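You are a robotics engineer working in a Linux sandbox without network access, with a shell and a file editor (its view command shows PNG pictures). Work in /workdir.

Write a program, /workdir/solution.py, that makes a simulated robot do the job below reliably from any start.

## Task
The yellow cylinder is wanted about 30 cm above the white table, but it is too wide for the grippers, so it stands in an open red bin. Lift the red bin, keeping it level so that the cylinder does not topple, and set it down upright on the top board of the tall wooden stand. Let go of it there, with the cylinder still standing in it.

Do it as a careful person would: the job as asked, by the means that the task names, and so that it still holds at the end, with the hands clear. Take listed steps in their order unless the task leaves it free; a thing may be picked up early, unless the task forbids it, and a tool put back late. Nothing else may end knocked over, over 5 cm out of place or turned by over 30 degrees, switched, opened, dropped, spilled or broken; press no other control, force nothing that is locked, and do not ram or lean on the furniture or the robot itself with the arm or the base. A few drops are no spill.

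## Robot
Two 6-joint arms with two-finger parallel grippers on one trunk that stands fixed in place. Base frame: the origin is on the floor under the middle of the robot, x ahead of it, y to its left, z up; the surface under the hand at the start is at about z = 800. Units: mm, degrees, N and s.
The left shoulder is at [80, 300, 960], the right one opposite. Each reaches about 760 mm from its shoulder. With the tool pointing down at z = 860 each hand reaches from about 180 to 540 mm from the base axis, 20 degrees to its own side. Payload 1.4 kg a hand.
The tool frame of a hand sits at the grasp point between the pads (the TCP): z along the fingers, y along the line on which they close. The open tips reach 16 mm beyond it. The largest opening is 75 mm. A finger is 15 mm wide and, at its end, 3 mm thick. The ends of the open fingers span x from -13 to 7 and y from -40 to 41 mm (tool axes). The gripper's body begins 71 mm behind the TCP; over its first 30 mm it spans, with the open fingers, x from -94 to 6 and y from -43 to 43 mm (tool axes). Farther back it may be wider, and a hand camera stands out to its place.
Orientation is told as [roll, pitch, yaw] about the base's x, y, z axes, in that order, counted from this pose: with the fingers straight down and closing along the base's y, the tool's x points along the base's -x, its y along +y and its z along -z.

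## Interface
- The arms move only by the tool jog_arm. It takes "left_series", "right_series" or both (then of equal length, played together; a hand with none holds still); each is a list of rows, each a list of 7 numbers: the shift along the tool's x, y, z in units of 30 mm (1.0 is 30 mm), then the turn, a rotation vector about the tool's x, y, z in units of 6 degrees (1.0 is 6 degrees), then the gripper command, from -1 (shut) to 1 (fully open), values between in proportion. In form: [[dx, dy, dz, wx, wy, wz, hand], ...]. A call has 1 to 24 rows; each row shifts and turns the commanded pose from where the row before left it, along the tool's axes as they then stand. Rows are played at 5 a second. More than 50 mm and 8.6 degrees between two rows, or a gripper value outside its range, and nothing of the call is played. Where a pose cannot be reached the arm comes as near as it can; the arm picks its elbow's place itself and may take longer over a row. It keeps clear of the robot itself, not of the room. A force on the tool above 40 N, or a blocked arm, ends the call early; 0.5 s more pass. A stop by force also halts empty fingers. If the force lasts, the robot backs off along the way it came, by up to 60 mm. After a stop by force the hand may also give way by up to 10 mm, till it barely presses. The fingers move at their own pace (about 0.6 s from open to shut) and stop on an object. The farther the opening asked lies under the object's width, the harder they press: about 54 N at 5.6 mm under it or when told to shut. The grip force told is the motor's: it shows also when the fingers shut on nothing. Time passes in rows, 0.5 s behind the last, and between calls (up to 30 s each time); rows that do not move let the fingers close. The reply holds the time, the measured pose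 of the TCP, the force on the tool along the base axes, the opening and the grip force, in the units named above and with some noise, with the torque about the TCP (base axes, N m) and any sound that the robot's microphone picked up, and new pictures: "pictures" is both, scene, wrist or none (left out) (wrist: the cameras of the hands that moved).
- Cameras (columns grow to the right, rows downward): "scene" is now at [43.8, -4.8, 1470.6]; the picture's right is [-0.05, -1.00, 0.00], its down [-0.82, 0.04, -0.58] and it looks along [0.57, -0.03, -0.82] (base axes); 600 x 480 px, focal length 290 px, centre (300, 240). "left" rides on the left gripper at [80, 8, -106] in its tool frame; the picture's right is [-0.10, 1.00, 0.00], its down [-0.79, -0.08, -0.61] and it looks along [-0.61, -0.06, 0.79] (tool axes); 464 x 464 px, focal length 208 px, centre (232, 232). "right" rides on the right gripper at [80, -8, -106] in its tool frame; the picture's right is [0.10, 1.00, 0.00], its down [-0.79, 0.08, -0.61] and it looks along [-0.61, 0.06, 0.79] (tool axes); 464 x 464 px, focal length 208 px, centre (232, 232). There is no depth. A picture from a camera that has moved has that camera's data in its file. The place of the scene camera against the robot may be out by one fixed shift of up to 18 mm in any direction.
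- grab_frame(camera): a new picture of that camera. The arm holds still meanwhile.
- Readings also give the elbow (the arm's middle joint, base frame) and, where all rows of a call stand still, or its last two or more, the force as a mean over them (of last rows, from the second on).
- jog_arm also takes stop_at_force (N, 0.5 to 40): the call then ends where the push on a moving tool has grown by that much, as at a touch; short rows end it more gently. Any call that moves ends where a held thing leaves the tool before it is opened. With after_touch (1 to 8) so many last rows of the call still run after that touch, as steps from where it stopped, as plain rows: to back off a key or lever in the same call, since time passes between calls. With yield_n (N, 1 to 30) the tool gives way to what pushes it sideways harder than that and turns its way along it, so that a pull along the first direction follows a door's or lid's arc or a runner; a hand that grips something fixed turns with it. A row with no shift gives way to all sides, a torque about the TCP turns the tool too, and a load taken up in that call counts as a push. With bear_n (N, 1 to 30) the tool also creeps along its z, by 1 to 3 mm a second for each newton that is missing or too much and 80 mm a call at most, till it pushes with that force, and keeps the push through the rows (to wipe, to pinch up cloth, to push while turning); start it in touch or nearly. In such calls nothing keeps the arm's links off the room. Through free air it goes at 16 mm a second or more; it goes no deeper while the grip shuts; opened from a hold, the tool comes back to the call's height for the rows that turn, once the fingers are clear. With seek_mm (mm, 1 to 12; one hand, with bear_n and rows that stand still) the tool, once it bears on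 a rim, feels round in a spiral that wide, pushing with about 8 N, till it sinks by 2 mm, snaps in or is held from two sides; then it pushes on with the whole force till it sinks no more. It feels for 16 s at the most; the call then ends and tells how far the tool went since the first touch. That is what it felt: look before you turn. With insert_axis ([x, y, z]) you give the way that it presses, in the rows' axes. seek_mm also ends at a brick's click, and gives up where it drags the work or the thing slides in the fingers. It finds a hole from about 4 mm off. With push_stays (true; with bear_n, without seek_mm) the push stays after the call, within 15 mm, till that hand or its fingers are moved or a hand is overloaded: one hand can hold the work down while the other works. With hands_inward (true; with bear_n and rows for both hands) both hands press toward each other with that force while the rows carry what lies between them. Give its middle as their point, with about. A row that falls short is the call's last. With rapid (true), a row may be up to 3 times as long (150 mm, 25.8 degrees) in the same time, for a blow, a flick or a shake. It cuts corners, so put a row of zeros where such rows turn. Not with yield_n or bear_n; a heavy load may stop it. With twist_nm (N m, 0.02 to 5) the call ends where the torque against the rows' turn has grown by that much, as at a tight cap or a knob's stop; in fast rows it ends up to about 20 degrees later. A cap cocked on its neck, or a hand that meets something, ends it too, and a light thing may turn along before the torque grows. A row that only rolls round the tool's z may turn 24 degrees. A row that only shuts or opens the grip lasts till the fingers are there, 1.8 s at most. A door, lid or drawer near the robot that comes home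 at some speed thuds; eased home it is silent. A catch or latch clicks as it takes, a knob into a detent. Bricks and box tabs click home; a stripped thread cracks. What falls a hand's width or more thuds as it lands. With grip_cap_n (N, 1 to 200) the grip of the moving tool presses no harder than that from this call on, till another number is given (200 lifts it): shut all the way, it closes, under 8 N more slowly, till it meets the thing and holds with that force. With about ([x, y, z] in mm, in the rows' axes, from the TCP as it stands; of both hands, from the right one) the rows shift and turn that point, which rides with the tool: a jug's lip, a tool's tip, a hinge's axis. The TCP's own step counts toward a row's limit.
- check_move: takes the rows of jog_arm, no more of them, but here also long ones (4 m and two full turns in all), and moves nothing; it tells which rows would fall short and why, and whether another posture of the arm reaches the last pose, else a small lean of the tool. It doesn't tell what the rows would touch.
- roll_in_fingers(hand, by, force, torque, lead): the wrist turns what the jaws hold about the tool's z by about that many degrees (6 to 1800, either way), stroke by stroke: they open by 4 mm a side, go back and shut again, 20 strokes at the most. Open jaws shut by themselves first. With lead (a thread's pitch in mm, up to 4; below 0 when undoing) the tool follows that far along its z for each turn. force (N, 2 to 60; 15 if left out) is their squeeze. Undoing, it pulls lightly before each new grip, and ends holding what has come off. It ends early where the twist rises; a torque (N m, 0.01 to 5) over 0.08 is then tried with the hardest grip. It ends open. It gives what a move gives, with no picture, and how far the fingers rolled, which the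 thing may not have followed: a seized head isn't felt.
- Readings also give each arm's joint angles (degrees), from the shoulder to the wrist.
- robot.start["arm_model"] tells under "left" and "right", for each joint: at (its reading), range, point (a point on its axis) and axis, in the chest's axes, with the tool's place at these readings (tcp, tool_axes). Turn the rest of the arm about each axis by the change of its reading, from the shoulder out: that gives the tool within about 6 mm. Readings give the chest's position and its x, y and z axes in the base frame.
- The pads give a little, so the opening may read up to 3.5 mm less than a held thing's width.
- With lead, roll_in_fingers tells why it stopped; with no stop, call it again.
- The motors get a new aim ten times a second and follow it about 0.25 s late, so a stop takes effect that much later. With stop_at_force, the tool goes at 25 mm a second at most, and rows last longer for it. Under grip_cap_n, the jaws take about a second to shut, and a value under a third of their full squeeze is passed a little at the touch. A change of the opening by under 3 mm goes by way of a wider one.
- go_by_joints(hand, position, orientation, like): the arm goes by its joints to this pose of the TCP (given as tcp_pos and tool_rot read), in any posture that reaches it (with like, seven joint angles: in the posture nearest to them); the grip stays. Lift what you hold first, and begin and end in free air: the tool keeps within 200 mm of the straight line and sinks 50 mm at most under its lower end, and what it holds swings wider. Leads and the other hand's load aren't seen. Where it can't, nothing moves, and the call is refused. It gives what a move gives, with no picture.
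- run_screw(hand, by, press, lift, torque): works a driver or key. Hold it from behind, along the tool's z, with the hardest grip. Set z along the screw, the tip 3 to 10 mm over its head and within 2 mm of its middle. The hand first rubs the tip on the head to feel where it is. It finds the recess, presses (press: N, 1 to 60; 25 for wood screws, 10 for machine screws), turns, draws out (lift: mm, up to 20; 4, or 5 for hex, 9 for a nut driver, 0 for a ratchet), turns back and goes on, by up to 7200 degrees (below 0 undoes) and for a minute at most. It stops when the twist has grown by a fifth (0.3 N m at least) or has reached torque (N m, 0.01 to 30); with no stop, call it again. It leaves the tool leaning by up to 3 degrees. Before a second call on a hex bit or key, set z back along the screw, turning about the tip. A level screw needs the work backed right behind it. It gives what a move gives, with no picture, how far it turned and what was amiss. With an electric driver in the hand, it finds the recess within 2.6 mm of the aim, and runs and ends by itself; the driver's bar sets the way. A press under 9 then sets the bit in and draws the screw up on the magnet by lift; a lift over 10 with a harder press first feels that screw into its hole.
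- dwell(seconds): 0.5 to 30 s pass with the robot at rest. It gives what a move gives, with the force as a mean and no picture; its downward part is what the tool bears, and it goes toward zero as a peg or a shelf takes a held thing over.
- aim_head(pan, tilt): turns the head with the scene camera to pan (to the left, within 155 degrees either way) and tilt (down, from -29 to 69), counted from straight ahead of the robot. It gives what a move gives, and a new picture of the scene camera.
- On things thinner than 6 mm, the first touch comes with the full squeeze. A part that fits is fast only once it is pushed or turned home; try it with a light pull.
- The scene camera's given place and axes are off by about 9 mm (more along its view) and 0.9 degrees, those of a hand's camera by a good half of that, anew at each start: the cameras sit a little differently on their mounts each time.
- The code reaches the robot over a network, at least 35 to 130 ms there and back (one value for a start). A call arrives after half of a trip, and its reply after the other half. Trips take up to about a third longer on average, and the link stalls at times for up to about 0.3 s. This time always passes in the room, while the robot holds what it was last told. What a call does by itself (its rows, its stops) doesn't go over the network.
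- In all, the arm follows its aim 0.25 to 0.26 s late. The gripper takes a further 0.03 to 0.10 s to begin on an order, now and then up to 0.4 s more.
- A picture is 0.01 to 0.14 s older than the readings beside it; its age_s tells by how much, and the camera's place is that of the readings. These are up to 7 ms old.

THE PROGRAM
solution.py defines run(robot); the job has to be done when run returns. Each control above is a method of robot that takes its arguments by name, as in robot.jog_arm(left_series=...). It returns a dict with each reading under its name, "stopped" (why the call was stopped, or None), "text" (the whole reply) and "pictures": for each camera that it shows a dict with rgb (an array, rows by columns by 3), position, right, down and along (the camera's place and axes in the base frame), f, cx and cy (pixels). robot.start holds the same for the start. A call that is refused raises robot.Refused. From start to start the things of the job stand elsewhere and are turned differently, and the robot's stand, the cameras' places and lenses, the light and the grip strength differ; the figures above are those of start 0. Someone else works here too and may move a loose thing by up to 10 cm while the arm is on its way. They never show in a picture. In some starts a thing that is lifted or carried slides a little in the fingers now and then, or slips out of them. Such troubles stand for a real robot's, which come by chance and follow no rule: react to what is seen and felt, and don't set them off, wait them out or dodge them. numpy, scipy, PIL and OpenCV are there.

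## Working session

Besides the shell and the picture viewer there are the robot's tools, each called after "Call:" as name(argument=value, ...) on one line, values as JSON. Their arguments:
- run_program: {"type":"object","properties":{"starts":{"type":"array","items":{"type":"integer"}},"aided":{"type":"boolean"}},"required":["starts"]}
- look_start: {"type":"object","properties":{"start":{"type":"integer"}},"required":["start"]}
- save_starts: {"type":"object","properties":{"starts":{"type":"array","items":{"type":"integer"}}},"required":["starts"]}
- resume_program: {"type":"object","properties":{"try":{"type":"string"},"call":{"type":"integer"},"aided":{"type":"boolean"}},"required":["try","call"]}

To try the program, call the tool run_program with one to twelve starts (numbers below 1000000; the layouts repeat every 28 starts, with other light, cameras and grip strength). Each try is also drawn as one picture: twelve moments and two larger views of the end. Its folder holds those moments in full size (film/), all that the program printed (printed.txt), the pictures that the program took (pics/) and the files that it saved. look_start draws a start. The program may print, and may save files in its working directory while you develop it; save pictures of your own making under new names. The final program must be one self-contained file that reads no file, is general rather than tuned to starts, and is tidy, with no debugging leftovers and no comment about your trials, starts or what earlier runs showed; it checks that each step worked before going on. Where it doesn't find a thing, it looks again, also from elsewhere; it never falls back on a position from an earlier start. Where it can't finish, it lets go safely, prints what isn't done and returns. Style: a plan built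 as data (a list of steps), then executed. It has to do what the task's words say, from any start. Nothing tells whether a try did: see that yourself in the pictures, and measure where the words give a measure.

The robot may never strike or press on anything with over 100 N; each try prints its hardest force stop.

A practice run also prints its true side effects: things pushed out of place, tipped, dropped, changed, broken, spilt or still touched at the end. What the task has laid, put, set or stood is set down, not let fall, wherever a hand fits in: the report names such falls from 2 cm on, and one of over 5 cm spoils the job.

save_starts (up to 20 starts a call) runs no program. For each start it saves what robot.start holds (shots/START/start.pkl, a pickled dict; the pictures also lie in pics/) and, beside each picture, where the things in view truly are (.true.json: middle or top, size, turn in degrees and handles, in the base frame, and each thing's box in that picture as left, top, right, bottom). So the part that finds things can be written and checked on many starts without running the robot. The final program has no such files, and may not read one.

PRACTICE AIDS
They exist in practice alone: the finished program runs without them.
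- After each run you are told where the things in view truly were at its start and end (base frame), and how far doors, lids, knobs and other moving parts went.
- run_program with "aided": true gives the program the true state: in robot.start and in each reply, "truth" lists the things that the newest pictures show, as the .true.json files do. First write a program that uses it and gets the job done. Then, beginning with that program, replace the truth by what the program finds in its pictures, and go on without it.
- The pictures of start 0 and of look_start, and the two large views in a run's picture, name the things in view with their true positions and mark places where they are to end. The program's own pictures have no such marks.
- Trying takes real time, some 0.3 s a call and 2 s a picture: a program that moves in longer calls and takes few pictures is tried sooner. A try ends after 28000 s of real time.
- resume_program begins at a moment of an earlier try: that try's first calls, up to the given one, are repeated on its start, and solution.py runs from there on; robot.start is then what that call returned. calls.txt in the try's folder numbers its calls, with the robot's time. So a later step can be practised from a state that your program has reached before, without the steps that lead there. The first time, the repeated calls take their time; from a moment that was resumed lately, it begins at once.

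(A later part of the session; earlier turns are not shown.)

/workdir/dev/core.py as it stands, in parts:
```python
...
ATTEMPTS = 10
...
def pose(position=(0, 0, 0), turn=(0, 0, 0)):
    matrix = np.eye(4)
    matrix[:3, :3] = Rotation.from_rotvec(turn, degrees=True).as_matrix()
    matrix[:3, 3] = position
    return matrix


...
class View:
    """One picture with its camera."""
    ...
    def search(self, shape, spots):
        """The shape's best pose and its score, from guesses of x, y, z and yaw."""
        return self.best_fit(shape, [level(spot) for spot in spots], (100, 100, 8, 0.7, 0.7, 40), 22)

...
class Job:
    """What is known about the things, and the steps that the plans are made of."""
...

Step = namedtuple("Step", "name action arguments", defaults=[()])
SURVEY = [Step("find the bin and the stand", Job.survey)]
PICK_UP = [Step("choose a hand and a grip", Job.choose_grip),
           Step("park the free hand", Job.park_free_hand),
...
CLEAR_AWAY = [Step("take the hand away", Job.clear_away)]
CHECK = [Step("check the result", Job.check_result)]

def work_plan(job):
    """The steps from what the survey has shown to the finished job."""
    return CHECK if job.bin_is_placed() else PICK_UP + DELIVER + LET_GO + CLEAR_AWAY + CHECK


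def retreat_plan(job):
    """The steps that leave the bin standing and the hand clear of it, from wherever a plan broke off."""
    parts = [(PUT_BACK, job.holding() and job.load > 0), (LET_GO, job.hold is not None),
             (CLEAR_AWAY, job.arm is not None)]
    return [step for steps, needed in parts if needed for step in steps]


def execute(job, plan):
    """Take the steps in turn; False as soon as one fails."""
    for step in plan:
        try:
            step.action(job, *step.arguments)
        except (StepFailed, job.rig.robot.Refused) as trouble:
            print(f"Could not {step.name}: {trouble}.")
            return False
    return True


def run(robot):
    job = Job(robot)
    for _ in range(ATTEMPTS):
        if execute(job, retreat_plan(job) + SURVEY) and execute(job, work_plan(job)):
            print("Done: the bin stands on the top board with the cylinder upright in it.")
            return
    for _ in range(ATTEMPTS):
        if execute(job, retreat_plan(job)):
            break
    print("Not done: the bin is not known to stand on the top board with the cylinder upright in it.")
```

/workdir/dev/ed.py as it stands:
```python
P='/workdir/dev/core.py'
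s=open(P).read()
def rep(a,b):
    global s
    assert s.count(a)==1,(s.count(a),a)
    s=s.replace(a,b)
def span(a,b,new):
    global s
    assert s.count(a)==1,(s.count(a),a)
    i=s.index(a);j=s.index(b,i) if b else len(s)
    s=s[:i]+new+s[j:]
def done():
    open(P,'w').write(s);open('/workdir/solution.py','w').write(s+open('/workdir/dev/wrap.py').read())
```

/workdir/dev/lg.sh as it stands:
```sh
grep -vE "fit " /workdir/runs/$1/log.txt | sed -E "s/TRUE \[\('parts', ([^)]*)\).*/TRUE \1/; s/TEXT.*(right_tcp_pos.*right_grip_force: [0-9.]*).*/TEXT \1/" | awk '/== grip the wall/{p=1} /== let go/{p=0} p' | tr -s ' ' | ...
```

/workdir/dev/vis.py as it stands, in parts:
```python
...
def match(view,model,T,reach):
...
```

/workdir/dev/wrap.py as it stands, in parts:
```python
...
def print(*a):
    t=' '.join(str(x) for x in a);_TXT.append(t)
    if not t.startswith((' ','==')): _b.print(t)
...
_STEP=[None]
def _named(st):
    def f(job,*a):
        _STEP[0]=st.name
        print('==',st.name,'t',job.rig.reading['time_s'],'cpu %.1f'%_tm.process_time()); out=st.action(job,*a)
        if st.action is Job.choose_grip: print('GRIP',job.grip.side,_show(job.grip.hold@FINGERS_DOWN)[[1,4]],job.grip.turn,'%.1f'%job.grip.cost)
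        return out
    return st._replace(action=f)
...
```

```bash
cd /workdir; bash dev/lg.sh 030_start50 | cut -c1-200 | head -40
```

```text
== grip the wall t 22.6 cpu 6.4
 mv #14 t 25.3 right aim [ 428.6 -105.7 907.2 2.2 -72.5 0.9] err [ 0.4 -0. -0.4 0.6 -0.2 -0. ] F [-0.9, 0.3, 1.0] gap 3.2 56.7 q [ 40. 9. 145. -42. -36. 16.]
 hold True [-69.3 -73.1 91.5 1. -70.9 -2.9]
 LOAD bin [500.5 -38. 816.5 -0.7 -0.1 3. ] misread [ 4.3 -12.5 -3.4 -2.5 1.7 -0.7] TRUE [497.0, -35.0, 863.0], 3.0, 0, [800.0, 926.0]
== lift the bin and level it t 25.3 cpu 7.1
 mv #17 t 29.7 right aim [448.3 -92.3 983.8 10.9 -81. 0.7] err [-14.2 -12.9 -47.3 -8. 8.1 0.7] F [0.3, -0.4, -7.7] gap 3.2 56.9 q [ 40. 3. 140. -41. -37. 18.]
 hold True [-69.6 -73.1 91.6 1.8 -71. -3.1]
 LOAD bin [505. -38.5 840.4 -1.5 0.3 2.8] misread [ 3.1 -12.5 -8.2 -2.8 2. -0.7] TRUE [501.0, -35.0, 888.0], 3.0, 1, [823.0, 953.0]
== carry the bin over the board t 29.7 cpu 7.8
 EXTRA call 20 35.4 {'stopped': 'stopped in row 9 (right hand): the held thing left the tool; the commanded pose is now the measured one', 'stopped in row 9 (right hand)': 'the held thing left the too
 TEXT right_tcp_pos: [460.7, -124.2, 1067.2] | right_tool_rot: [55.0, -76.1, -54.1] | right_contact_force: [-1.2, -0.9, -1.9] | right_torque: [0.05, 0.0, 0.02] | right_finger_gap: 0.3 | right_grip_for
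Could not carry the bin over the board: the right arm stopped in row 9 (right hand): the held thing left the tool; the commanded pose is now the measured one.
== grip the wall t 63.1 cpu 16.0
 mv #38 t 66.7 right aim [ 402.3 -122.4 903.9 2.7 -72.2 1.8] err [ 3.2 -0.9 4.2 0.5 -1. -0.5] F [0.3, 0.3, -0.3] gap 3.1 56.5 q [ 40. 4. 152. -44. -36. 16.]
 hold True [-69.5 -73.3 92.9 1.1 -71.3 -3. ]
 LOAD bin [478.8 -55.3 810. -0.7 0.6 3.3] misread [ 6.5 -13.5 -10.2 -2.9 2.4 -1. ] TRUE [473.0, -52.0, 863.0], 3.0, 0, [800.0, 925.0]
== lift the bin and level it t 66.7 cpu 16.7
 mv #41 t 71.0 right aim [ 421. -109.1 978. 11.4 -81.3 1.6] err [-11.1 -13. -42.1 -8.2 7.3 0.7] F [0.8, 0.6, -7.6] gap 3.1 57.1 q [ 40. -4. 148. -44. -36. 18.]
 hold True [-69.7 -72.9 93.1 1.8 -71.3 -3.1]
 LOAD bin [481.7 -54. 835.3 -1.4 0.1 3.5] misread [ 4.1 -12.3 -12.4 -3. 2.3 -0.9] TRUE [476.0, -50.0, 887.0], 4.0, 1, [823.0, 951.0]
== carry the bin over the board t 71.0 cpu 17.4
 mv #44 t 76.5 right aim [ 431.9 -136.8 1065.7 12.4 -82.2 1.5] err [-12. -10.7 -47.7 -7.6 8.3 0.9] F [-2.9, -2.3, -8.0] gap 3.1 56.1 q [ 34. -17. 137. -21. -31. 17.]
 hold True [-69.9 -72.6 95.4 2.1 -75.5 -3. ]
 LOAD bin [483.5 -75.2 912.8 -0.2 4.1 3.3] misread [ 2.5 -9.8 -11.5 -3.2 2.1 -0.8] TRUE [481.0, -73.0, 965.0], 3.0, 4, [892.0, 1037.0]
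 mv #47 t 79.7 right aim [ 445.9 -173.3 1168.3 12.1 -87.4 1.4] err [ -6.3 -4.4 -51.9 -6.8 9.3 0.3] F [-0.8, 0.2, -7.7] gap 3.1 57.0 q [ 27. -21. 121. -7. -25. 13.]
 hold True [-70.1 -72.9 95.7 2. -75.8 -3. ]
 LOAD bin [ 505.4 -101.3 1025.8 0.4 -0.1 2.1] misread [-3.5 -5.6 -1.9 -3. 2. -1. ] TRUE [505.0, -102.0, 1067.0], 2.0, 2, [1002.0, 1133.0]
 EXTRA call 50 83.0 {'stopped': 'stopped in row 10 (right hand): the held thing left the tool; the commanded pose is now the measured one', 'heard': 'thud', 'stopped in row 10 (right hand)': 'the held
 TEXT right_tcp_pos: [468.6, -222.0, 1263.1] | right_tool_rot: [77.3, -81.0, -74.9] | right_contact_force: [2.6, 1.3, 3.4] | right_torque: [0.0, 0.05, -0.04] | right_finger_gap: 0.0 | right_grip_force
Could not carry the bin over the board: the right arm stopped in row 10 (right hand): the held thing left the tool; the commanded pose is now the measured one.
```

View /workdir/runs/030_start50/film.png

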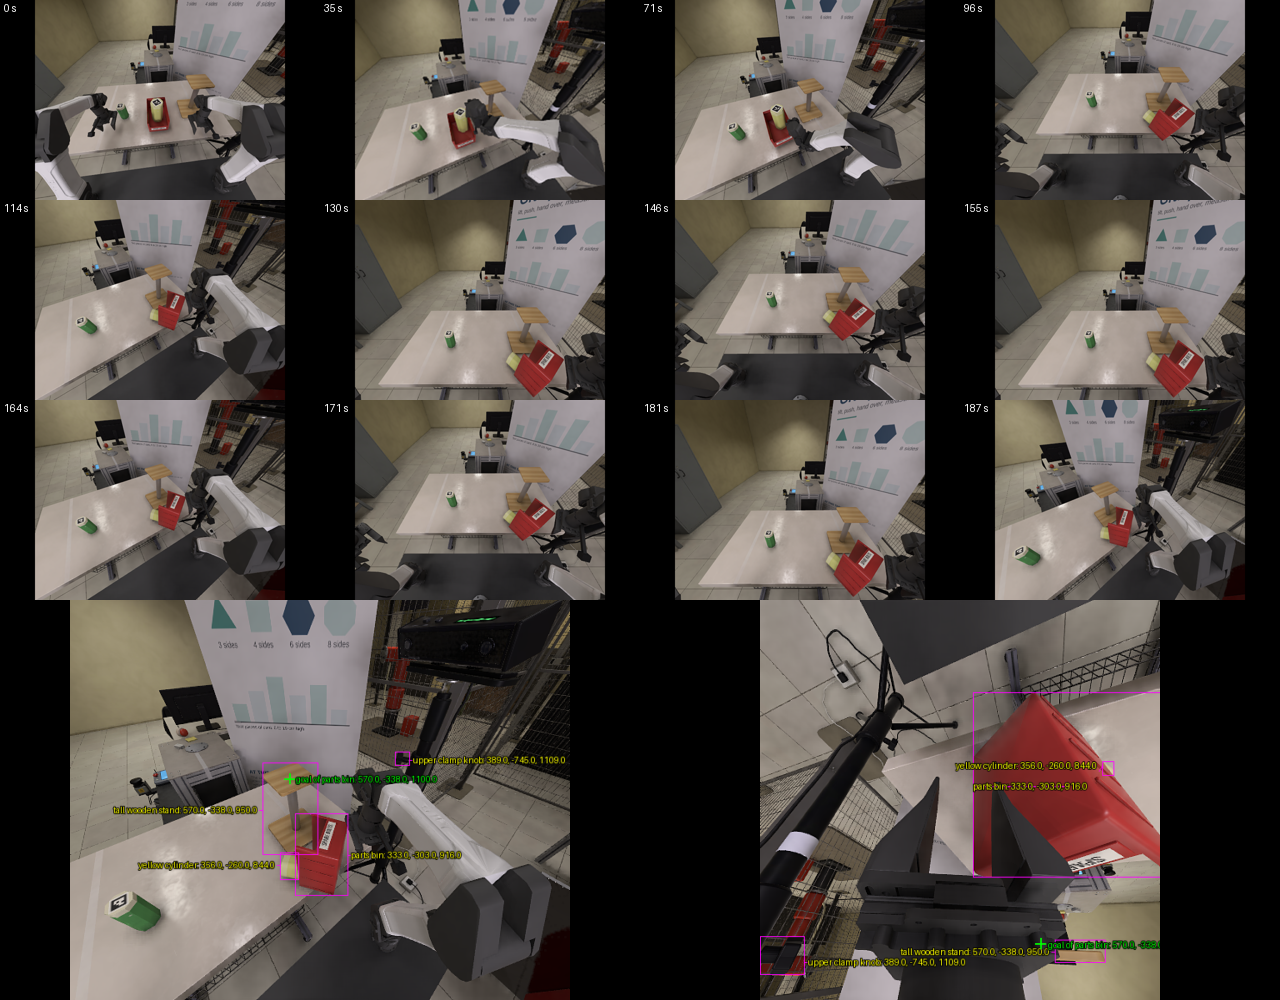

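```bash
cd /workdir/dev; cat > t25.py <<'E'
import glob,re
for d in sorted(glob.glob('../runs/0*_start*')):
    try: txt=open(d+'/log.txt').read().split('\n')
    except Exception: continue
    step='';k=0;hold='';t0=0;z0=0;holds=[]
    for i,l in enumerate(txt):
        if l.startswith('=='):
            step=l[3:18];k=0
            if l.startswith('== lift'): t0=float(re.search(r' t ([\d.]+)',l)[1])
            if l.startswith('== grip'): holds=[]
        if l.startswith('   mv'): k+=1
        m=re.match(r'   hold True \[(.*)\]',l)
        if m:
            v=[float(x) for x in m[1].split()];holds.append('%d/%d'%(v[2],-v[4]))
        if 'EXTRA' in l and 'held thing' in l:
            t=re.search(r'(?:call \d+ )?([\d.]+) \{',l)
            row=re.search(r'row (\d+)',l)
            z=re.findall(r'_tcp_pos: \[[^,]*,[^,]*, ([\d.]+)',txt[i+1])
            print(d[8:].ljust(12),step,'move',k+1,'row',row and row[1],'dt %.1f'%(float(t[1])-t0) if t else '',z,holds)
        if 'not in the fingers' in l or ('Could not' in l and 'stopped (' in l): print(d[8:].ljust(12),step,'move',k,'(after)',holds)
E
python t25.py
```

```text
008_start11  carry the bin o move 1 row 8 dt 11.9 ['1017.1', '1089.3'] ['101/76', '101/76', '101/76']
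008_start12  lift the bin an move 1 (after) ['100/65']
008_start14  lift the bin an move 2 (after) ['97/55', '97/55']
008_start14  lift the bin an move 1 (after) ['101/56']
008_start17  lift the bin an move 2 (after) ['101/71', '103/74']
017_start11  lift the bin an move 1 row 15 dt 4.3 ['1016.2', '1000.8'] ['99/74']
017_start11  carry the bin o move 1 row 11 dt 14.9 ['1016.2', '1121.3'] ['95/73', '94/73', '95/73']
021_start11  lift the bin an move 1 row 18 dt 5.0 ['1016.6', '1017.1'] ['102/77']
021_start25  carry the bin o move 1 row 13 dt 15.1 ['1015.6', '1102.6'] ['92/70', '92/70', '93/70']
021_start25  carry the bin b move 1 (after) ['95/71', '130/75']
025_start25  carry the bin o move 1 row 7 dt 9.9 ['1015.6', '1041.1'] ['93/71', '93/70']
025_start25  carry the bin o move 1 row 9 dt 10.4 ['1015.6', '1058.9'] ['91/70', '91/70']
025_start25  lift the bin an move 1 row 15 dt 4.8 ['1015.6', '992.1'] ['97/71']
027_start25  carry the bin o move 1 row 13 dt 21.3 ['1016.2', '1110.3'] ['91/70', '107/76', '107/76', '107/76']
027_start34  carry the bin b move 2 row 4 dt 29.6 ['1016.1', '995.8'] ['93/67', '133/69', '150/67', '163/68', '162/68']
027_start34  lift the bin an move 2 row 12 dt 8.9 ['1016.0', '970.1'] ['93/67', '93/67']
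027_start36  lift the bin an move 2 row 12 dt 9.1 ['1015.0', '964.5'] ['92/68', '93/70']
028_start25  lift the bin an move 1 (after) ['91/70']
029_start38  carry the bin o move 0 (after) ['95/71', '95/71', '94/71']
030_start47  carry the bin o move 1 row 9 dt 11.0 ['1015.9', '1054.8'] ['93/67', '92/67']
030_start50  carry the bin o move 1 row 9 dt 10.1 ['1016.2', '1067.2'] ['91/70', '91/71']
030_start50  carry the bin o move 3 row 10 dt 16.3 ['1016.2', '1263.1'] ['92/71', '93/71', '95/75', '95/75']
030_start51  carry the bin o move 1 row 9 dt 12.6 ['1041.4', '1015.8'] ['90/71', '90/70', '90/71']
```

```bash
cd /workdir/dev; python - <<'E'
from ed import *
rep('''Step = namedtuple("Step", "name action arguments", defaults=[()])
SURVEY = [Step("find the bin and the stand", Job.survey)]
PICK_UP = [Step("choose a hand and a grip", Job.choose_grip),''','''Step = namedtuple("Step", "name action arguments attempts", defaults=[(), ATTEMPTS])
SURVEY = [Step("find the bin and the stand", Job.survey, attempts=2)]
PICK_UP = [Step("choose a hand and a grip", Job.choose_grip, attempts=3),''')
rep('''Job.check_result)]''','''Job.check_result, attempts=3)]''')
span('''def execute(job, plan):''',None,'''def execute(job, plan):
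    """Take the steps in turn. Returns the step that failed, or None."""
    for step in plan:
        try:
            step.action(job, *step.arguments)
        except (StepFailed, job.rig.robot.Refused) as trouble:
            print(f"Could not {step.name}: {trouble}.")
            return step
    return None


def run(robot):
    job, failures = Job(robot), []
    while len(failures) < ATTEMPTS and all(failures.count(step) < step.attempts for step in failures):
        failed = execute(job, retreat_plan(job) + SURVEY) or execute(job, work_plan(job))
        if not failed:
            print("Done: the bin stands on the top board with the cylinder upright in it.")
            return
        failures.append(failed)
    for _ in range(ATTEMPTS):
        if not execute(job, retreat_plan(job)):
            break
    print("Not done: the bin is not known to stand on the top board with the cylinder upright in it.")
''')
done()
E
python - <<'E'
p='/workdir/dev/wrap.py';s=open(p).read()
s=s.replace("def _named(st):","import functools as _ft\n@_ft.lru_cache(None)\ndef _named(st):")
open(p,'w').write(s)
E
cat > fake.py <<'E'

_F={'on':True}
_fb=View.find_bin
def _fake(s,y):
    f=_fb(s,y)
    if f is not None and _F['on']:
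        if 'd' not in _F:
            k=int(abs(f[1,3])>60)+2*int(f[0,3]>490)
            _F['d'],_F['late']=[((40,-70,0),False),((0,70,0),True),((60,-30,0),True),((-30,-50,0),True)][k];print('FAKE',_F)
        if _STEP[0].startswith('find') or (_F['late'] and _STEP[0].startswith('bring')): f=pose(_F['d'])@f
        if _STEP[0].startswith('bring'): _F['on']=False
    return f
View.find_bin=_fake
E
cat core.py wrap.py fake.py > ../solution.py; cd ..; python -c "import solution"
```

```text
(no output)
```

Call:
run_program(starts=[40,28,49,45], aided=true)

```text
start 40: the program ran to its end; ended at 89 s after 56 calls; force stops 0; side effects: none; picture: runs/031_start40/film.png
truly, at the start (base frame, mm): parts bin middle [450.0, -49.0, 862.0], turned -90.0 degrees; top of the tall wooden stand top [520.0, -349.0, 1100.0], turned -90.0 degrees; green octagonal prism middle [500.0, 221.0, 870.0], turned -90.0 degrees; tall wooden stand middle [520.0, -349.0, 950.0], turned -90.0 degrees; yellow cylinder middle [450.0, -49.0, 900.0], turned -90.0 degrees
truly, at the end (base frame, mm): parts bin middle [517.0, -343.0, 1162.0], turned -94.0 degrees; tall wooden stand middle [520.0, -349.0, 950.0], turned -90.0 degrees; upper clamp knob middle [339.0, -695.0, 1109.0], turned to 0.0 degrees (shut 0.0, open 180.0); yellow cylinder middle [518.0, -343.0, 1200.0], turned -95.0 degrees; green octagonal prism middle [500.0, 221.0, 870.0], turned -90.0 degrees
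truly, parts that move: upper clamp knob turns from 0 (shut) to 180 (open) degrees: 0 at the start, 0 to 0 on the way, 0 at the end; camera swivel turns from -75 (shut) to 30 (open) degrees: -0 at the start, -0 to -0 on the way, -0 at the end; depth camera turns from 0 (shut) to 35 (open) degrees: 20 at the start, 20 to 20 on the way, 20 at the end
FAKE {'on': True, 'd': (40, -70, 0), 'late': False}
GRIP right [-73. -65.] -5.0 0.5
Could not bring the hand before the bin: the bin has been moved.
GRIP right [-73. -65.] -5.0 0.5
Done: the bin stands on the top board with the cylinder upright in it.
tilts [1, 0, 1, 0, 3, 0, 1, 1, 1] pitch [65, 65, 65, 65, 68, 68, 68, 68, 68] gz [92, 92, 92, 92, 94, 93, 94, 94, 94] grip 57.1

start 28: the program ran to its end; ended at 100 s after 58 calls; force stops 0; side effects: none; picture: runs/031_start28/film.png
truly, at the start (base frame, mm): parts bin middle [450.0, 91.0, 862.0], turned -90.0 degrees; top of the tall wooden stand top [520.0, -209.0, 1100.0], turned -90.0 degrees; green octagonal prism middle [500.0, 361.0, 870.0], turned -90.0 degrees; tall wooden stand middle [520.0, -209.0, 950.0], turned -90.0 degrees; yellow cylinder middle [450.0, 91.0, 900.0], turned -90.0 degrees; upper clamp knob middle [339.0, -645.0, 1109.0], turned to 0.0 degrees (shut 0.0, open 180.0)
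truly, at the end (base frame, mm): parts bin middle [516.0, -207.0, 1162.0], turned -90.0 degrees; upper clamp knob middle [339.0, -645.0, 1109.0], turned to 0.0 degrees (shut 0.0, open 180.0); tall wooden stand middle [520.0, -209.0, 950.0], turned -90.0 degrees; yellow cylinder middle [516.0, -207.0, 1200.0], turned -90.0 degrees; green octagonal prism middle [500.0, 361.0, 870.0], turned -90.0 degrees
truly, parts that move: upper clamp knob turns from 0 (shut) to 180 (open) degrees: 0 at the start, 0 to 0 on the way, 0 at the end
FAKE {'on': True, 'd': (0, 70, 0), 'late': True}
GRIP right [-73. -65.] 0.0 0.4
Could not put the fingers astride the wall: the hand's camera does not show the bin.
GRIP right [-73. -65.] 0.0 0.4
Done: the bin stands on the top board with the cylinder upright in it.
tilts [1, 0, 1, 1, 1, 1, 0, 0, 0] pitch [66, 66, 66, 66, 66, 66, 66, 66, 66] gz [93, 94, 94, 93, 93, 94, 93, 94, 93] grip 53.5

start 49: the program ran to its end; ended at 97 s after 59 calls; force stops 0; side effects: none; picture: runs/031_start49/film.png
truly, at the start (base frame, mm): parts bin middle [550.0, 4.0, 862.0], turned -90.0 degrees; top of the tall wooden stand top [620.0, -296.0, 1100.0], turned -90.0 degrees; green octagonal prism middle [600.0, 274.0, 870.0], turned -90.0 degrees; tall wooden stand middle [620.0, -296.0, 950.0], turned -90.0 degrees; yellow cylinder middle [550.0, 4.0, 900.0], turned -90.0 degrees
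truly, at the end (base frame, mm): parts bin middle [617.0, -291.0, 1162.0], turned -93.0 degrees; upper clamp knob middle [439.0, -695.0, 1109.0], turned to 0.0 degrees (shut 0.0, open 180.0); tall wooden stand middle [620.0, -296.0, 950.0], turned -90.0 degrees
truly, parts that move: upper clamp knob turns from 0 (shut) to 180 (open) degrees: 0 at the start, 0 to 0 on the way, 0 at the end; camera swivel turns from -75 (shut) to 30 (open) degrees: -0 at the start, -0 to -0 on the way, -0 at the end; depth camera turns from 0 (shut) to 35 (open) degrees: 20 at the start, 20 to 20 on the way, 20 at the end
FAKE {'on': True, 'd': (60, -30, 0), 'late': True}
GRIP right [-73. -74.] -5.0 1.9
Could not put the fingers astride the wall: the hand's camera does not show the bin where it was.
GRIP right [-73. -74.] -5.0 1.9
Done: the bin stands on the top board with the cylinder upright in it.
tilts [1, 1, 1, 0, 1, 0, 0, 1, 1] pitch [74, 75, 75, 75, 75, 75, 75, 75, 75] gz [98, 98, 98, 98, 98, 98, 98, 98, 98] grip 52.4

start 45: the program ran to its end; ended at 177 s after 159 calls; force stops 0; side effects: none; picture: runs/031_start45/film.png
truly, at the start (base frame, mm): parts bin middle [550.0, 119.0, 862.0], turned -90.0 degrees; top of the tall wooden stand top [620.0, -181.0, 1100.0], turned -90.0 degrees; green octagonal prism middle [600.0, 389.0, 870.0], turned -90.0 degrees; yellow cylinder middle [550.0, 119.0, 900.0], turned -90.0 degrees; tall wooden stand middle [620.0, -181.0, 950.0], turned -90.0 degrees; upper clamp knob middle [439.0, -645.0, 1109.0], turned to 0.0 degrees (shut 0.0, open 180.0)
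truly, at the end (base frame, mm): parts bin middle [621.0, -183.0, 1162.0], turned -94.0 degrees; upper clamp knob middle [439.0, -645.0, 1109.0], turned to 0.0 degrees (shut 0.0, open 180.0)
truly, parts that move: upper clamp knob turns from 0 (shut) to 180 (open) degrees: 0 at the start, 0 to 0 on the way, 0 at the end
FAKE {'on': True, 'd': (-30, -50, 0), 'late': True}
GRIP right [-73. -74.] -5.0 2.4
Could not check the result: the bin is not seen upright on the board.
GRIP right [-73. -77.] 0.0 2.5
Done: the bin stands on the top board with the cylinder upright in it.
tilts [2, 2, 0, 0, 1, 2, 1, 0, 0, 2, 2, 2, 1, 0, 0, 1] pitch [75, 76, 76, 76, 77, 75, 75, 75, 75, 75, 79, 79, 78, 79, 78, 78] gz [96, 97, 97, 96, 98, 96, 96, 96, 96, 96, 103, 102, 102, 102, 102, 102] grip 56.8
```

```bash
cd /workdir; grep -vE "fit (wrist|scene wood)" runs/031_start45/log.txt | sed -E "s/TRUE \[\('parts', ([^)]*)\).*/TRUE \1/" | tr -s ' ' | cut -c1-170 | head -100
```

```text
== find the bin and the stand t 0.0 cpu 0.4
 fit scene red [578.9 111.7 798.8 0.1 0. 0.3] 0.81
FAKE {'on': True, 'd': (-30, -50, 0), 'late': True}
 fit scene red [579.3 111.4 798.3 0.2 0. 0.3] 0.76
== choose a hand and a grip t 2.7 cpu 3.3
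GRIP right [-73. -74.] -5.0 2.4
== park the free hand t 2.7 cpu 3.4
 mv #2 t 9.4 left aim [ 146.3 449.6 1015.9 0. -15. 60. ] err [-0.4 -0.5 0.5 0.2 -0.1 -0.1] F [2.4, 0.5, 3.2] gap 75.1 0.1 q [ 60. -25. 115. 75. 0. 0.]
== bring the hand before the bin t 9.4 cpu 4.6
 mv #3 t 15.8 right aim [389.7 -12.5 965. -0. -74. 0.3] err [ 0.1 -0.4 0.3 0.1 0. -0.3] F [0.0, -2.1, 2.6] gap 43.0 0.2 q [ 58. 9. 127. -18. -54. 23.]
 fit scene red [578.9 110.8 799. 0.1 0.1 0.4] 0.74
== put the fingers astride the wall t 15.8 cpu 6.2
 hold True [-170.2 -132. 168. -0.1 -74.4 1.4]
 mv #6 t 18.9 right aim [400.9 46.3 962. 0.1 -73.6 -1.1] err [-0.2 -0.6 -0.5 -0.2 -0.1 0. ] F [-1.6, -4.5, -0.8] gap 43.0 0.0 q [ 61. 21. 111. -9. -58. 28.]
 hold True [-157.5 -72.7 162.3 -0.3 -73.9 0.9]
 mv #8 t 20.9 right aim [429.5 45.1 940.3 0.4 -73.7 -2. ] err [-0.7 -0.7 0.7 -0.1 0.2 -0.1] F [-4.0, -4.9, 0.9] gap 43.0 0.0 q [ 58. 26. 109. -15. -56. 26.]
 hold True [-131.2 -72.7 142.3 -0. -74.1 0.3]
 mv #10 t 23.5 right aim [489.3 42.8 893.4 0.4 -73.7 -2.2] err [-0.7 -1. 0.6 0.1 0.1 0.2] F [-5.9, -6.8, 2.0] gap 43.0 0.1 q [ 51. 38. 103. -25. -50. 21.]
 hold True [-69.5 -76.6 96. 0.5 -73.7 0.1]
 mv #12 t 24.9 right aim [487.9 46.4 893.2 -0.1 -74. -2.4] err [-0. -1.6 -0.2 -0.1 -0.1 -0.1] F [-2.5, -4.5, 0.9] gap 43.0 0.1 q [ 51. 38. 103. -25. -51. 21.]
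 hold True [-68.9 -75.6 95.3 -0.5 -74.8 -0.5]
== grip the wall t 24.9 cpu 6.8
 mv #14 t 27.7 right aim [487.9 46.4 893.2 -0.1 -74. -2.4] err [ 0.8 -0.4 1.7 0.8 -0.5 -0.5] F [-2.3, -3.9, 1.8] gap 3.2 56.8 q [ 51. 38. 103. -25. -51. 21.]
 hold True [-67.7 -72.2 96.1 1.2 -75.4 -1.9]
 fit scene red [551.9 57. 822.4 -1.7 0.7 2. ] 0.00
 LOAD bin [544.9 56.5 794.5 -1.7 0.7 1.9] misread [-11. -59.8 -2.6 -1.3 -0.3 2.9] TRUE [548.0, 120.0, 863.0], 2.0, 1, [800.0, 926.0]
== lift the bin and level it t 27.7 cpu 7.5
 mv #28 t 38.4 right aim [502.8 58.5 971.8 10.9 -82.4 -3. ] err [-10.9 -12.3 -53.6 -9.8 7. 1.3] F [0.6, -2.1, -9.2] gap 3.2 57.3 q [ 51. 33. 101. -32. -52. 21.]
 hold True [-68.1 -72. 96.9 1.9 -75.8 -2.1]
 fit scene red [555.6 56.7 844.5 -2.4 -0.3 2.6] 0.00
 LOAD bin [549.4 56.1 817.3 -2.4 -0.3 2.5] misread [-11. -59.8 -2.6 -1.3 -0.3 2.9] TRUE [550.0, 120.0, 884.0], 3.0, 3, [816.0, 952.0]
 mv #34 t 42.7 right aim [500.2 62.2 980.1 13.7 -81.6 -5.1] err [-11.6 -12.6 -53.2 -10.2 7.2 1.8] F [1.2, -1.5, -7.2] gap 3.2 56.9 q [ 52. 33. 99. -28. -54. 25.]
 hold True [-68.2 -72.9 96.5 2. -75.6 -2.3]
 fit scene red [551.6 61.9 853.1 -0.3 0. 0.9] 0.00
 LOAD bin [547.8 61.9 828.7 -0.3 0. 0.9] misread [-11. -59.8 -2.6 -1.3 -0.3 2.9] TRUE [549.0, 123.0, 894.0], 1.0, 1, [830.0, 958.0]
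== carry the bin over the board t 42.7 cpu 8.9
 mv #43 t 52.3 right aim [ 509.2 44.7 1080.6 13.7 -82.6 -3. ] err [ -8.6 -6.8 -57.2 -10.1 7.4 1.2] F [3.1, 4.3, -7.0] gap 3.2 56.9 q [ 49. 23. 91. -13. -50. 22.]
 hold True [-68.7 -72.2 96.1 2. -75.6 -2.2]
 fit scene red [559.1 52.1 906.4 0. -0.4 2.2] 0.00
 LOAD bin [559.3 51.6 926.4 -0. -0.4 2.2] misread [-11. -59.8 -2.6 -1.3 -0.3 2.9] TRUE [557.0, 117.0, 992.0], 3.0, 1, [927.0, 1058.0]
 mv #52 t 59.2 right aim [ 519. 23. 1183.4 13. -83.6 0.4] err [ -4. -1.9 -62.1 -9.8 8.1 1.1] F [-4.2, -5.2, -9.0] gap 3.2 57.3 q [ 46. 20. 73. 6. -44. 19.]
 hold True [-73.7 -71.4 98.4 1.4 -76.9 -0.8]
 fit scene red [ 580. 37.6 1046.5 0.6 1.3 3.7] 0.01
 LOAD bin [ 573.7 37.2 1020.8 0.6 1.2 3.9] misread [-11. -59.8 -2.6 -1.3 -0.3 2.9] TRUE [566.0, 104.0, 1091.0], 6.0, 1, [1027.0, 1156.0]
 mv #61 t 66.0 right aim [ 522.5 -25.6 1293.7 10.4 -86.6 6.1] err [ 1. 1.4 -60. -9.2 8.7 0.5] F [-9.1, -7.1, -14.7] gap 3.2 57.0 q [ 39. 20. 49. 25. -33. 13.]
 hold True [-68.5 -72.8 95.8 2. -75.3 -2.7]
 fit scene red [ 586.3 -0.2 1164.9 -1.2 -2. 10.7] 0.07
 LOAD bin [ 572.8 -1.9 1137.3 -1.3 -1.7 10.9] misread [-11. -59.8 -2.6 -1.3 -0.3 2.9] TRUE [568.0, 64.0, 1207.0], 11.0, 3, [1136.0, 1278.0]
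 mv #69 t 71.8 right aim [ 546.8 -95.3 1302.3 10.9 -84.5 -0.5] err [ 0.8 0.3 -61. -7.8 10.4 0.9] F [0.7, 1.2, -6.4] gap 3.2 57.2 q [ 31. 21. 43. 33. -30. 14.]
 hold True [-68.4 -72.8 96.1 2.1 -75.3 -2.6]
 fit scene red [ 614. -77.3 1166.1 -0.4 0.5 4.3] 0.11
 LOAD bin [ 600.7 -78.5 1142.4 -0.4 0.9 4.7] misread [-11. -59.8 -2.6 -1.3 -0.3 2.9] TRUE [600.0, -13.0, 1212.0], 5.0, 1, [1148.0, 1275.0]
 mv #78 t 78.7 right aim [ 573.9 -200.3 1315.7 10.4 -85.2 -9.7] err [ 1.3 -0.4 -56.7 -5.4 11.2 0.7] F [-0.9, 0.8, -4.5] gap 3.2 57.0 q [ 18. 21. 39. 35. -27. 13.]
 hold True [-68.5 -72.8 96. 2.3 -75.4 -2.5]
 fit scene red [ 647.6 -200.5 1183.8 -0.3 -0.3 -4.9] 0.09
 LOAD bin [ 641.6 -196. 1161.2 -0.3 -0.1 -4.9] misread [-11. -59.8 -2.6 -1.3 -0.3 2.9] TRUE [641.0, -131.0, 1232.0], -5.0, 1, [1167.0, 1297.0]
 mv #84 t 83.0 right aim [ 576.8 -198.4 1291.3 10.7 -85.1 -9.5] err [ 0.6 0.5 -59.5 -5.6 11.4 0.8] F [5.3, 2.1, 1.3] gap 3.2 57.0 q [ 18. 16. 54. 26. -27. 13.]
 hold True [-68.3 -72.6 96.2 2.2 -75.4 -2.5]
 fit scene red [ 655.8 -193.7 1151.8 -0. 0.4 -4.7] 0.10
 LOAD bin [ 642.8 -192.6 1133.8 -0.1 0.1 -4.6] misread [-11. -59.8 -2.6 -1.3 -0.3 2.9] TRUE [643.0, -129.0, 1204.0], -5.0, 1, [1140.0, 1268.0]
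== set the bin on the board t 83.0 cpu 16.1
 mv #87 t 89.3 right aim [ 573.7 -201.3 1200.5 5.9 -73.9 -10. ] err [ 1.5 -0.8 -10.5 -2. 1.4 0.1] F [0.5, 1.0, -0.8] gap 3.2 56.7 q [ 17. 13. 69. 26. -25. 14.]
 hold True [-68.3 -72.6 96.1 2.1 -75.3 -2.4]
 fit scene red [ 646.9 -196.2 1115.2 0.6 1.7 -5.1] 0.10
 LOAD bin [ 637.8 -195.4 1090.9 0.5 1.9 -4.6] misread [-11. -59.8 -2.6 -1.3 -0.3 2.9] TRUE [639.0, -133.0, 1164.0], -5.0, 1, [1099.0, 1229.0]
 mv #90 t 91.7 right aim [ 575.2 -202.1 1187. 3.8 -72.9 -10. ] err [ 0.3 1.1 2.5 -1.1 -0. 0.4] F [1.6, 0.9, 2.3] gap 3.2 56.8 q [ 18. 13. 70. 25. -25. 12.]
== check how it stands t 91.7 cpu 16.8
== let go and draw back t 91.7 cpu 16.8
 mv #91 t 94.5 right aim [ 575.2 -202.1 1187. 3.8 -72.9 -10. ] err [ 1.1 1. -4.5 -0.5 0.4 0.1] F [-3.2, -1.0, -2.1] gap 43.4 0.0 q [ 18. 13. 70. 25. -25. 12.]
 mv #92 t 98.0 right aim [ 481. -191.7 1234.8 1.7 -71.7 -7.4] err [ 0.7 0.1 -6.8 -0.4 1. -0.2] F [-0.2, -1.2, -2.1] gap 43.4 0.0 q [ 24. 0. 72. 39. -29. 12.]
== take the hand away t 98.0 cpu 16.8
 fit scene red [ 666.1 -144.9 1106. 0.2 -0.1 -4.5] 0.80
 mv #94 t 103.4 right aim [ 216.4 -373. 1015.9 0. -15. -25. ] err [ 2.6 1.8 2. 0.2 -1.1 0.1] F [-0.7, 1.4, -1.3] gap 43.4 0.1 q [-25. -25. 115. 75. -0. 0.]
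== check the result t 103.4 cpu 18.3
 fit scene red [ 665.4 -145. 1106.5 0.2 -0.1 -4.3] 0.84
 fit scene red [ 665.6 -147.1 1108.7 0.1 -0. -4.4] 0.83
Could not check the result: the bin is not seen upright on the board.
== take the hand away t 105.5 cpu 19.9
 fit scene red [ 666. -147.2 1108.2 0.1 0. -4.5] 0.81
== find the bin and the stand t 105.5 cpu 20.2
 fit scene red [ 666.1 -147.3 1108.1 0. 0.1 -4.5] 0.81
 fit scene red [ 665.7 -147.4 1108.4 -0. 0.1 -4.6] 0.82
== choose a hand and a grip t 108.8 cpu 21.8
GRIP right [-73. -77.] 0.0 2.5
== park the free hand t 108.8 cpu 21.9
== bring the hand before the bin t 108.8 cpu 21.9
 mv #100 t 114.8 right aim [ 500.3 -207.4 1265. 0. -77. -4.6] err [ 2.1 -0.7 -2. 0. 0.3 -0.2] F [-0.7, -1.4, -1.2] gap 43.4 0.0 q [ 20. 1. 69. 34. -24. 6.]
 fit scene red [ 667.2 -147.3 1107.4 -0. -0. -4.7] 0.80
== put the fingers astride the wall t 114.8 cpu 23.4
 hold True [-141.4 -86.6 171.8 -1. -78.3 1.4]
 mv #103 t 117.2 right aim [ 483.1 -191.8 1258.9 1. -75.6 -6. ] err [ 1.2 -1.5 -1.9 -0.2 0.2 -0.1] F [-1.3, -2.4, -4.5] gap 43.4 0.1 q [ 24. -0. 70. 36. -29. 9.]
 hold True [-159.6 -72. 165.1 -0.1 -77.2 0.4]
 mv #105 t 119.2 right aim [ 513.1 -195.6 1235.6 1.1 -75.5 -6.3] err [ 1.1 -0.4 -1.5 0.2 -0.1 -0. ] F [-2.0, -0.9, -0.5] gap 43.4 0.1 q [ 21. 3. 73. 30. -26. 9.]
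 hold True [-130.6 -71.3 142.3 0.4 -77.2 0.3]
 mv #107 t 121.8 right aim [ 570.8 -203.6 1192.4 0.7 -75.3 -6.6] err [ 0.6 -0.5 -0.5 0.2 -0.2 0.2] F [-4.9, 0.2, -1.4] gap 43.4 0.1 q [ 17. 11. 75. 20. -23. 7.]
 hold True [-72. -76.4 99.3 0.2 -76.8 0.2]
 mv #109 t 123.2 right aim [ 572.3 -200.3 1194. 0.4 -75.5 -6.8] err [ 1.2 -2.2 -4. 0. 0.7 -0.2] F [-4.3, -2.1, -3.4] gap 43.4 0.1 q [ 18. 11. 74. 21. -24. 7.]
 hold True [-68.9 -76.9 97. -0.2 -76. -0.6]
 mv #111 t 124.6 right aim [ 570.6 -196.2 1197.9 0.6 -76.5 -6.2] err [ 2.9 -0.4 -4.1 -0. 0.4 0.1] F [7.5, 1.3, 4.3] gap 43.4 0.1 q [ 18. 11. 75. 19. -24. 7.]
 hold True [-69.9 -70.5 101.2 -0.3 -77.6 0.2]
```

```bash
cd /workdir/dev; cat > t26.py <<'E'
import glob,re,sys
for d in sorted(sum([glob.glob('../runs/%s_start*'%a) for a in sys.argv[1:]],[])):
    try: txt=open(d+'/log.txt').read().split('\n')
    except Exception: continue
    out=[];step=''
    for l in txt:
        if l.startswith('=='): step=l[3:7]
        if 'fit scene red' in l and step in('brin','put ','grip','lift','carr','set '): out.append(step[0]+l.split()[-1][2:])
    print(d[8:].ljust(12),' '.join(out))
E
python t26.py 025 027 028 029 030
```

```text
025_start11  b39 g50 l47 l38 c57 c58 c50 c42 c46 c49 c44 s49 b35 g42 l43 l37 c47 c74 c81 c79 c84 c81 s85
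025_start25  b71 g68 l69 b72 g68 l66 b76 g76 b77 g74 l71 c76 c80 c83 c85 c85 c86 c82 c80 c76 c70 c72 s71 b74 g72 l73 c77 c79 c82 c83 c84 c86 s86
025_start30  b48 g52 l40 l50 c44 c69 c84 c74 c77 c74 s70
025_start31  b80 g83 l76 c81 c76 c71 c84 c83 s80
027_start11  b40 g51 l51 l48 l45 l40 c48 c64 c70 c73 c69 c53 c40 c39 s48 b35 g45 l42 l35 c40 c42 s42
027_start25  b70 g71 l69 l71 c78 c77 c78 c72 c70 s72 b67 g68 l66 l69 l67 c70 c70 s68 s66 b64 g64 l70 l70 c67 c67 c68 c70 c68 c67 s70 b65 g69 l71 l50 l54 c46 c45 s48 b41 g43 l44 l43 c44 c43 s44 b41 g41 l46 l46 l47 b56 g54 l52 l55 c56 c54 c54 c66 c65 c62 c53 c54 c55 c55 c56 s53
027_start32  b49 g70 l72 l72 c77 c70 c79 c84 c82 c85 s82
027_start33  b82 g78 l78 l80 c78 c80 c80 c88 c86 c88 s86
027_start34  b45 g66 l16 l68 l57 l42 c21 b37 g62 l61 b31 g56 l59 l63 l57 c66 c60 c72 c79 c74 s74
027_start35  b53 g34 l34 l34 c32 c62 c74 c80 c80 c83 s82
027_start36  b42 g43 l24 l31 l29 c28 c32 s32 b27 g31 l32 b10 g33 l30 l37 c28 c47 c73 c75 c76 c76 c78 s74
027_start37  b28 g22 l22 l25 c49 c67 c81 c82 c73 c75 s80
028_start11  b41 g46 l46 l37 c52 c62 c83 c82 c82 c84 s83
028_start25  b70 g68 b73 g74 l69 l72 c80 c81 c83 c86 c84 c85 s87
029_start11  b39 g49 l46 l38 c50 c74 c81 c80 c82 c85 s85
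029_start25  b68 g68 l68 c76 c78 c84 c87 c88 c86 s86
029_start27  b55 g44 l35 l43 c16 c20 c52 c81 c88 c87 s85
029_start28  b64 g60 l56 c64 c69 c72 c83 c76 c86 s84
029_start29  b66 g50 l52 c64 c73 c76 c83 c75 c73 s77
029_start38  b64 g74 l72 l76 b49 g46 l51 l47 c52 c59 c62 c62 c74 c72 s71
029_start39  b30 g42 l35 l39 c58 c65 c81 c85 c75 c77 s82
029_start40  b77 g76 l79 c81 c84 c84 c86 c83 c91 s86
029_start41  b82 g79 l80 c80 c78 c75 c63 c76 c81 s76
029_start42  b46 b48 g58 l34 l35 c33 c32 s38 b36 g40 l35 l33 c46 c51 c59 c59 c61 c63 s64
030_start39  b29 g40 l34 l40 c48 c69 c77 c79 c79 c82 s76
030_start42  b45 g61 l60 l60 c66 c73 c82 c74 c79 c78 s76
030_start43  b71 g69 l69 l68 c71 c74 c79 c72 c82 c75 s81
030_start44  b40 g41 l35 l36 c36 c72 c84 c84 c80 c84 s81
030_start45  b60 g63 l66 l64 c67 c63 c63 c79 c80 c74 s82
030_start46  b57 g60 l43 l43 l43 c53 c50 c45 c59 c71 c67 s66
030_start47  b54 g69 l72 b56 g65 l65 c71 c74 c78 c78 c81 c81 c73 s74
030_start48  b43 g38 l29 c35 c61 c73 c81 c81 c76 s70
030_start49  b67 g72 l73 c76 c78 c84 c83 c87 c84 s86
030_start50  b72 g69 l72 b57 g53 l54 c65 c69
030_start51  b74 g78 l78 l78 b75 g80 l77 l72 c74 c75 c64 c56 c74 c77 c78 s77
030_start52  b57 g64 l65 c68 c68 c78 c79 c85 c79 s77
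```

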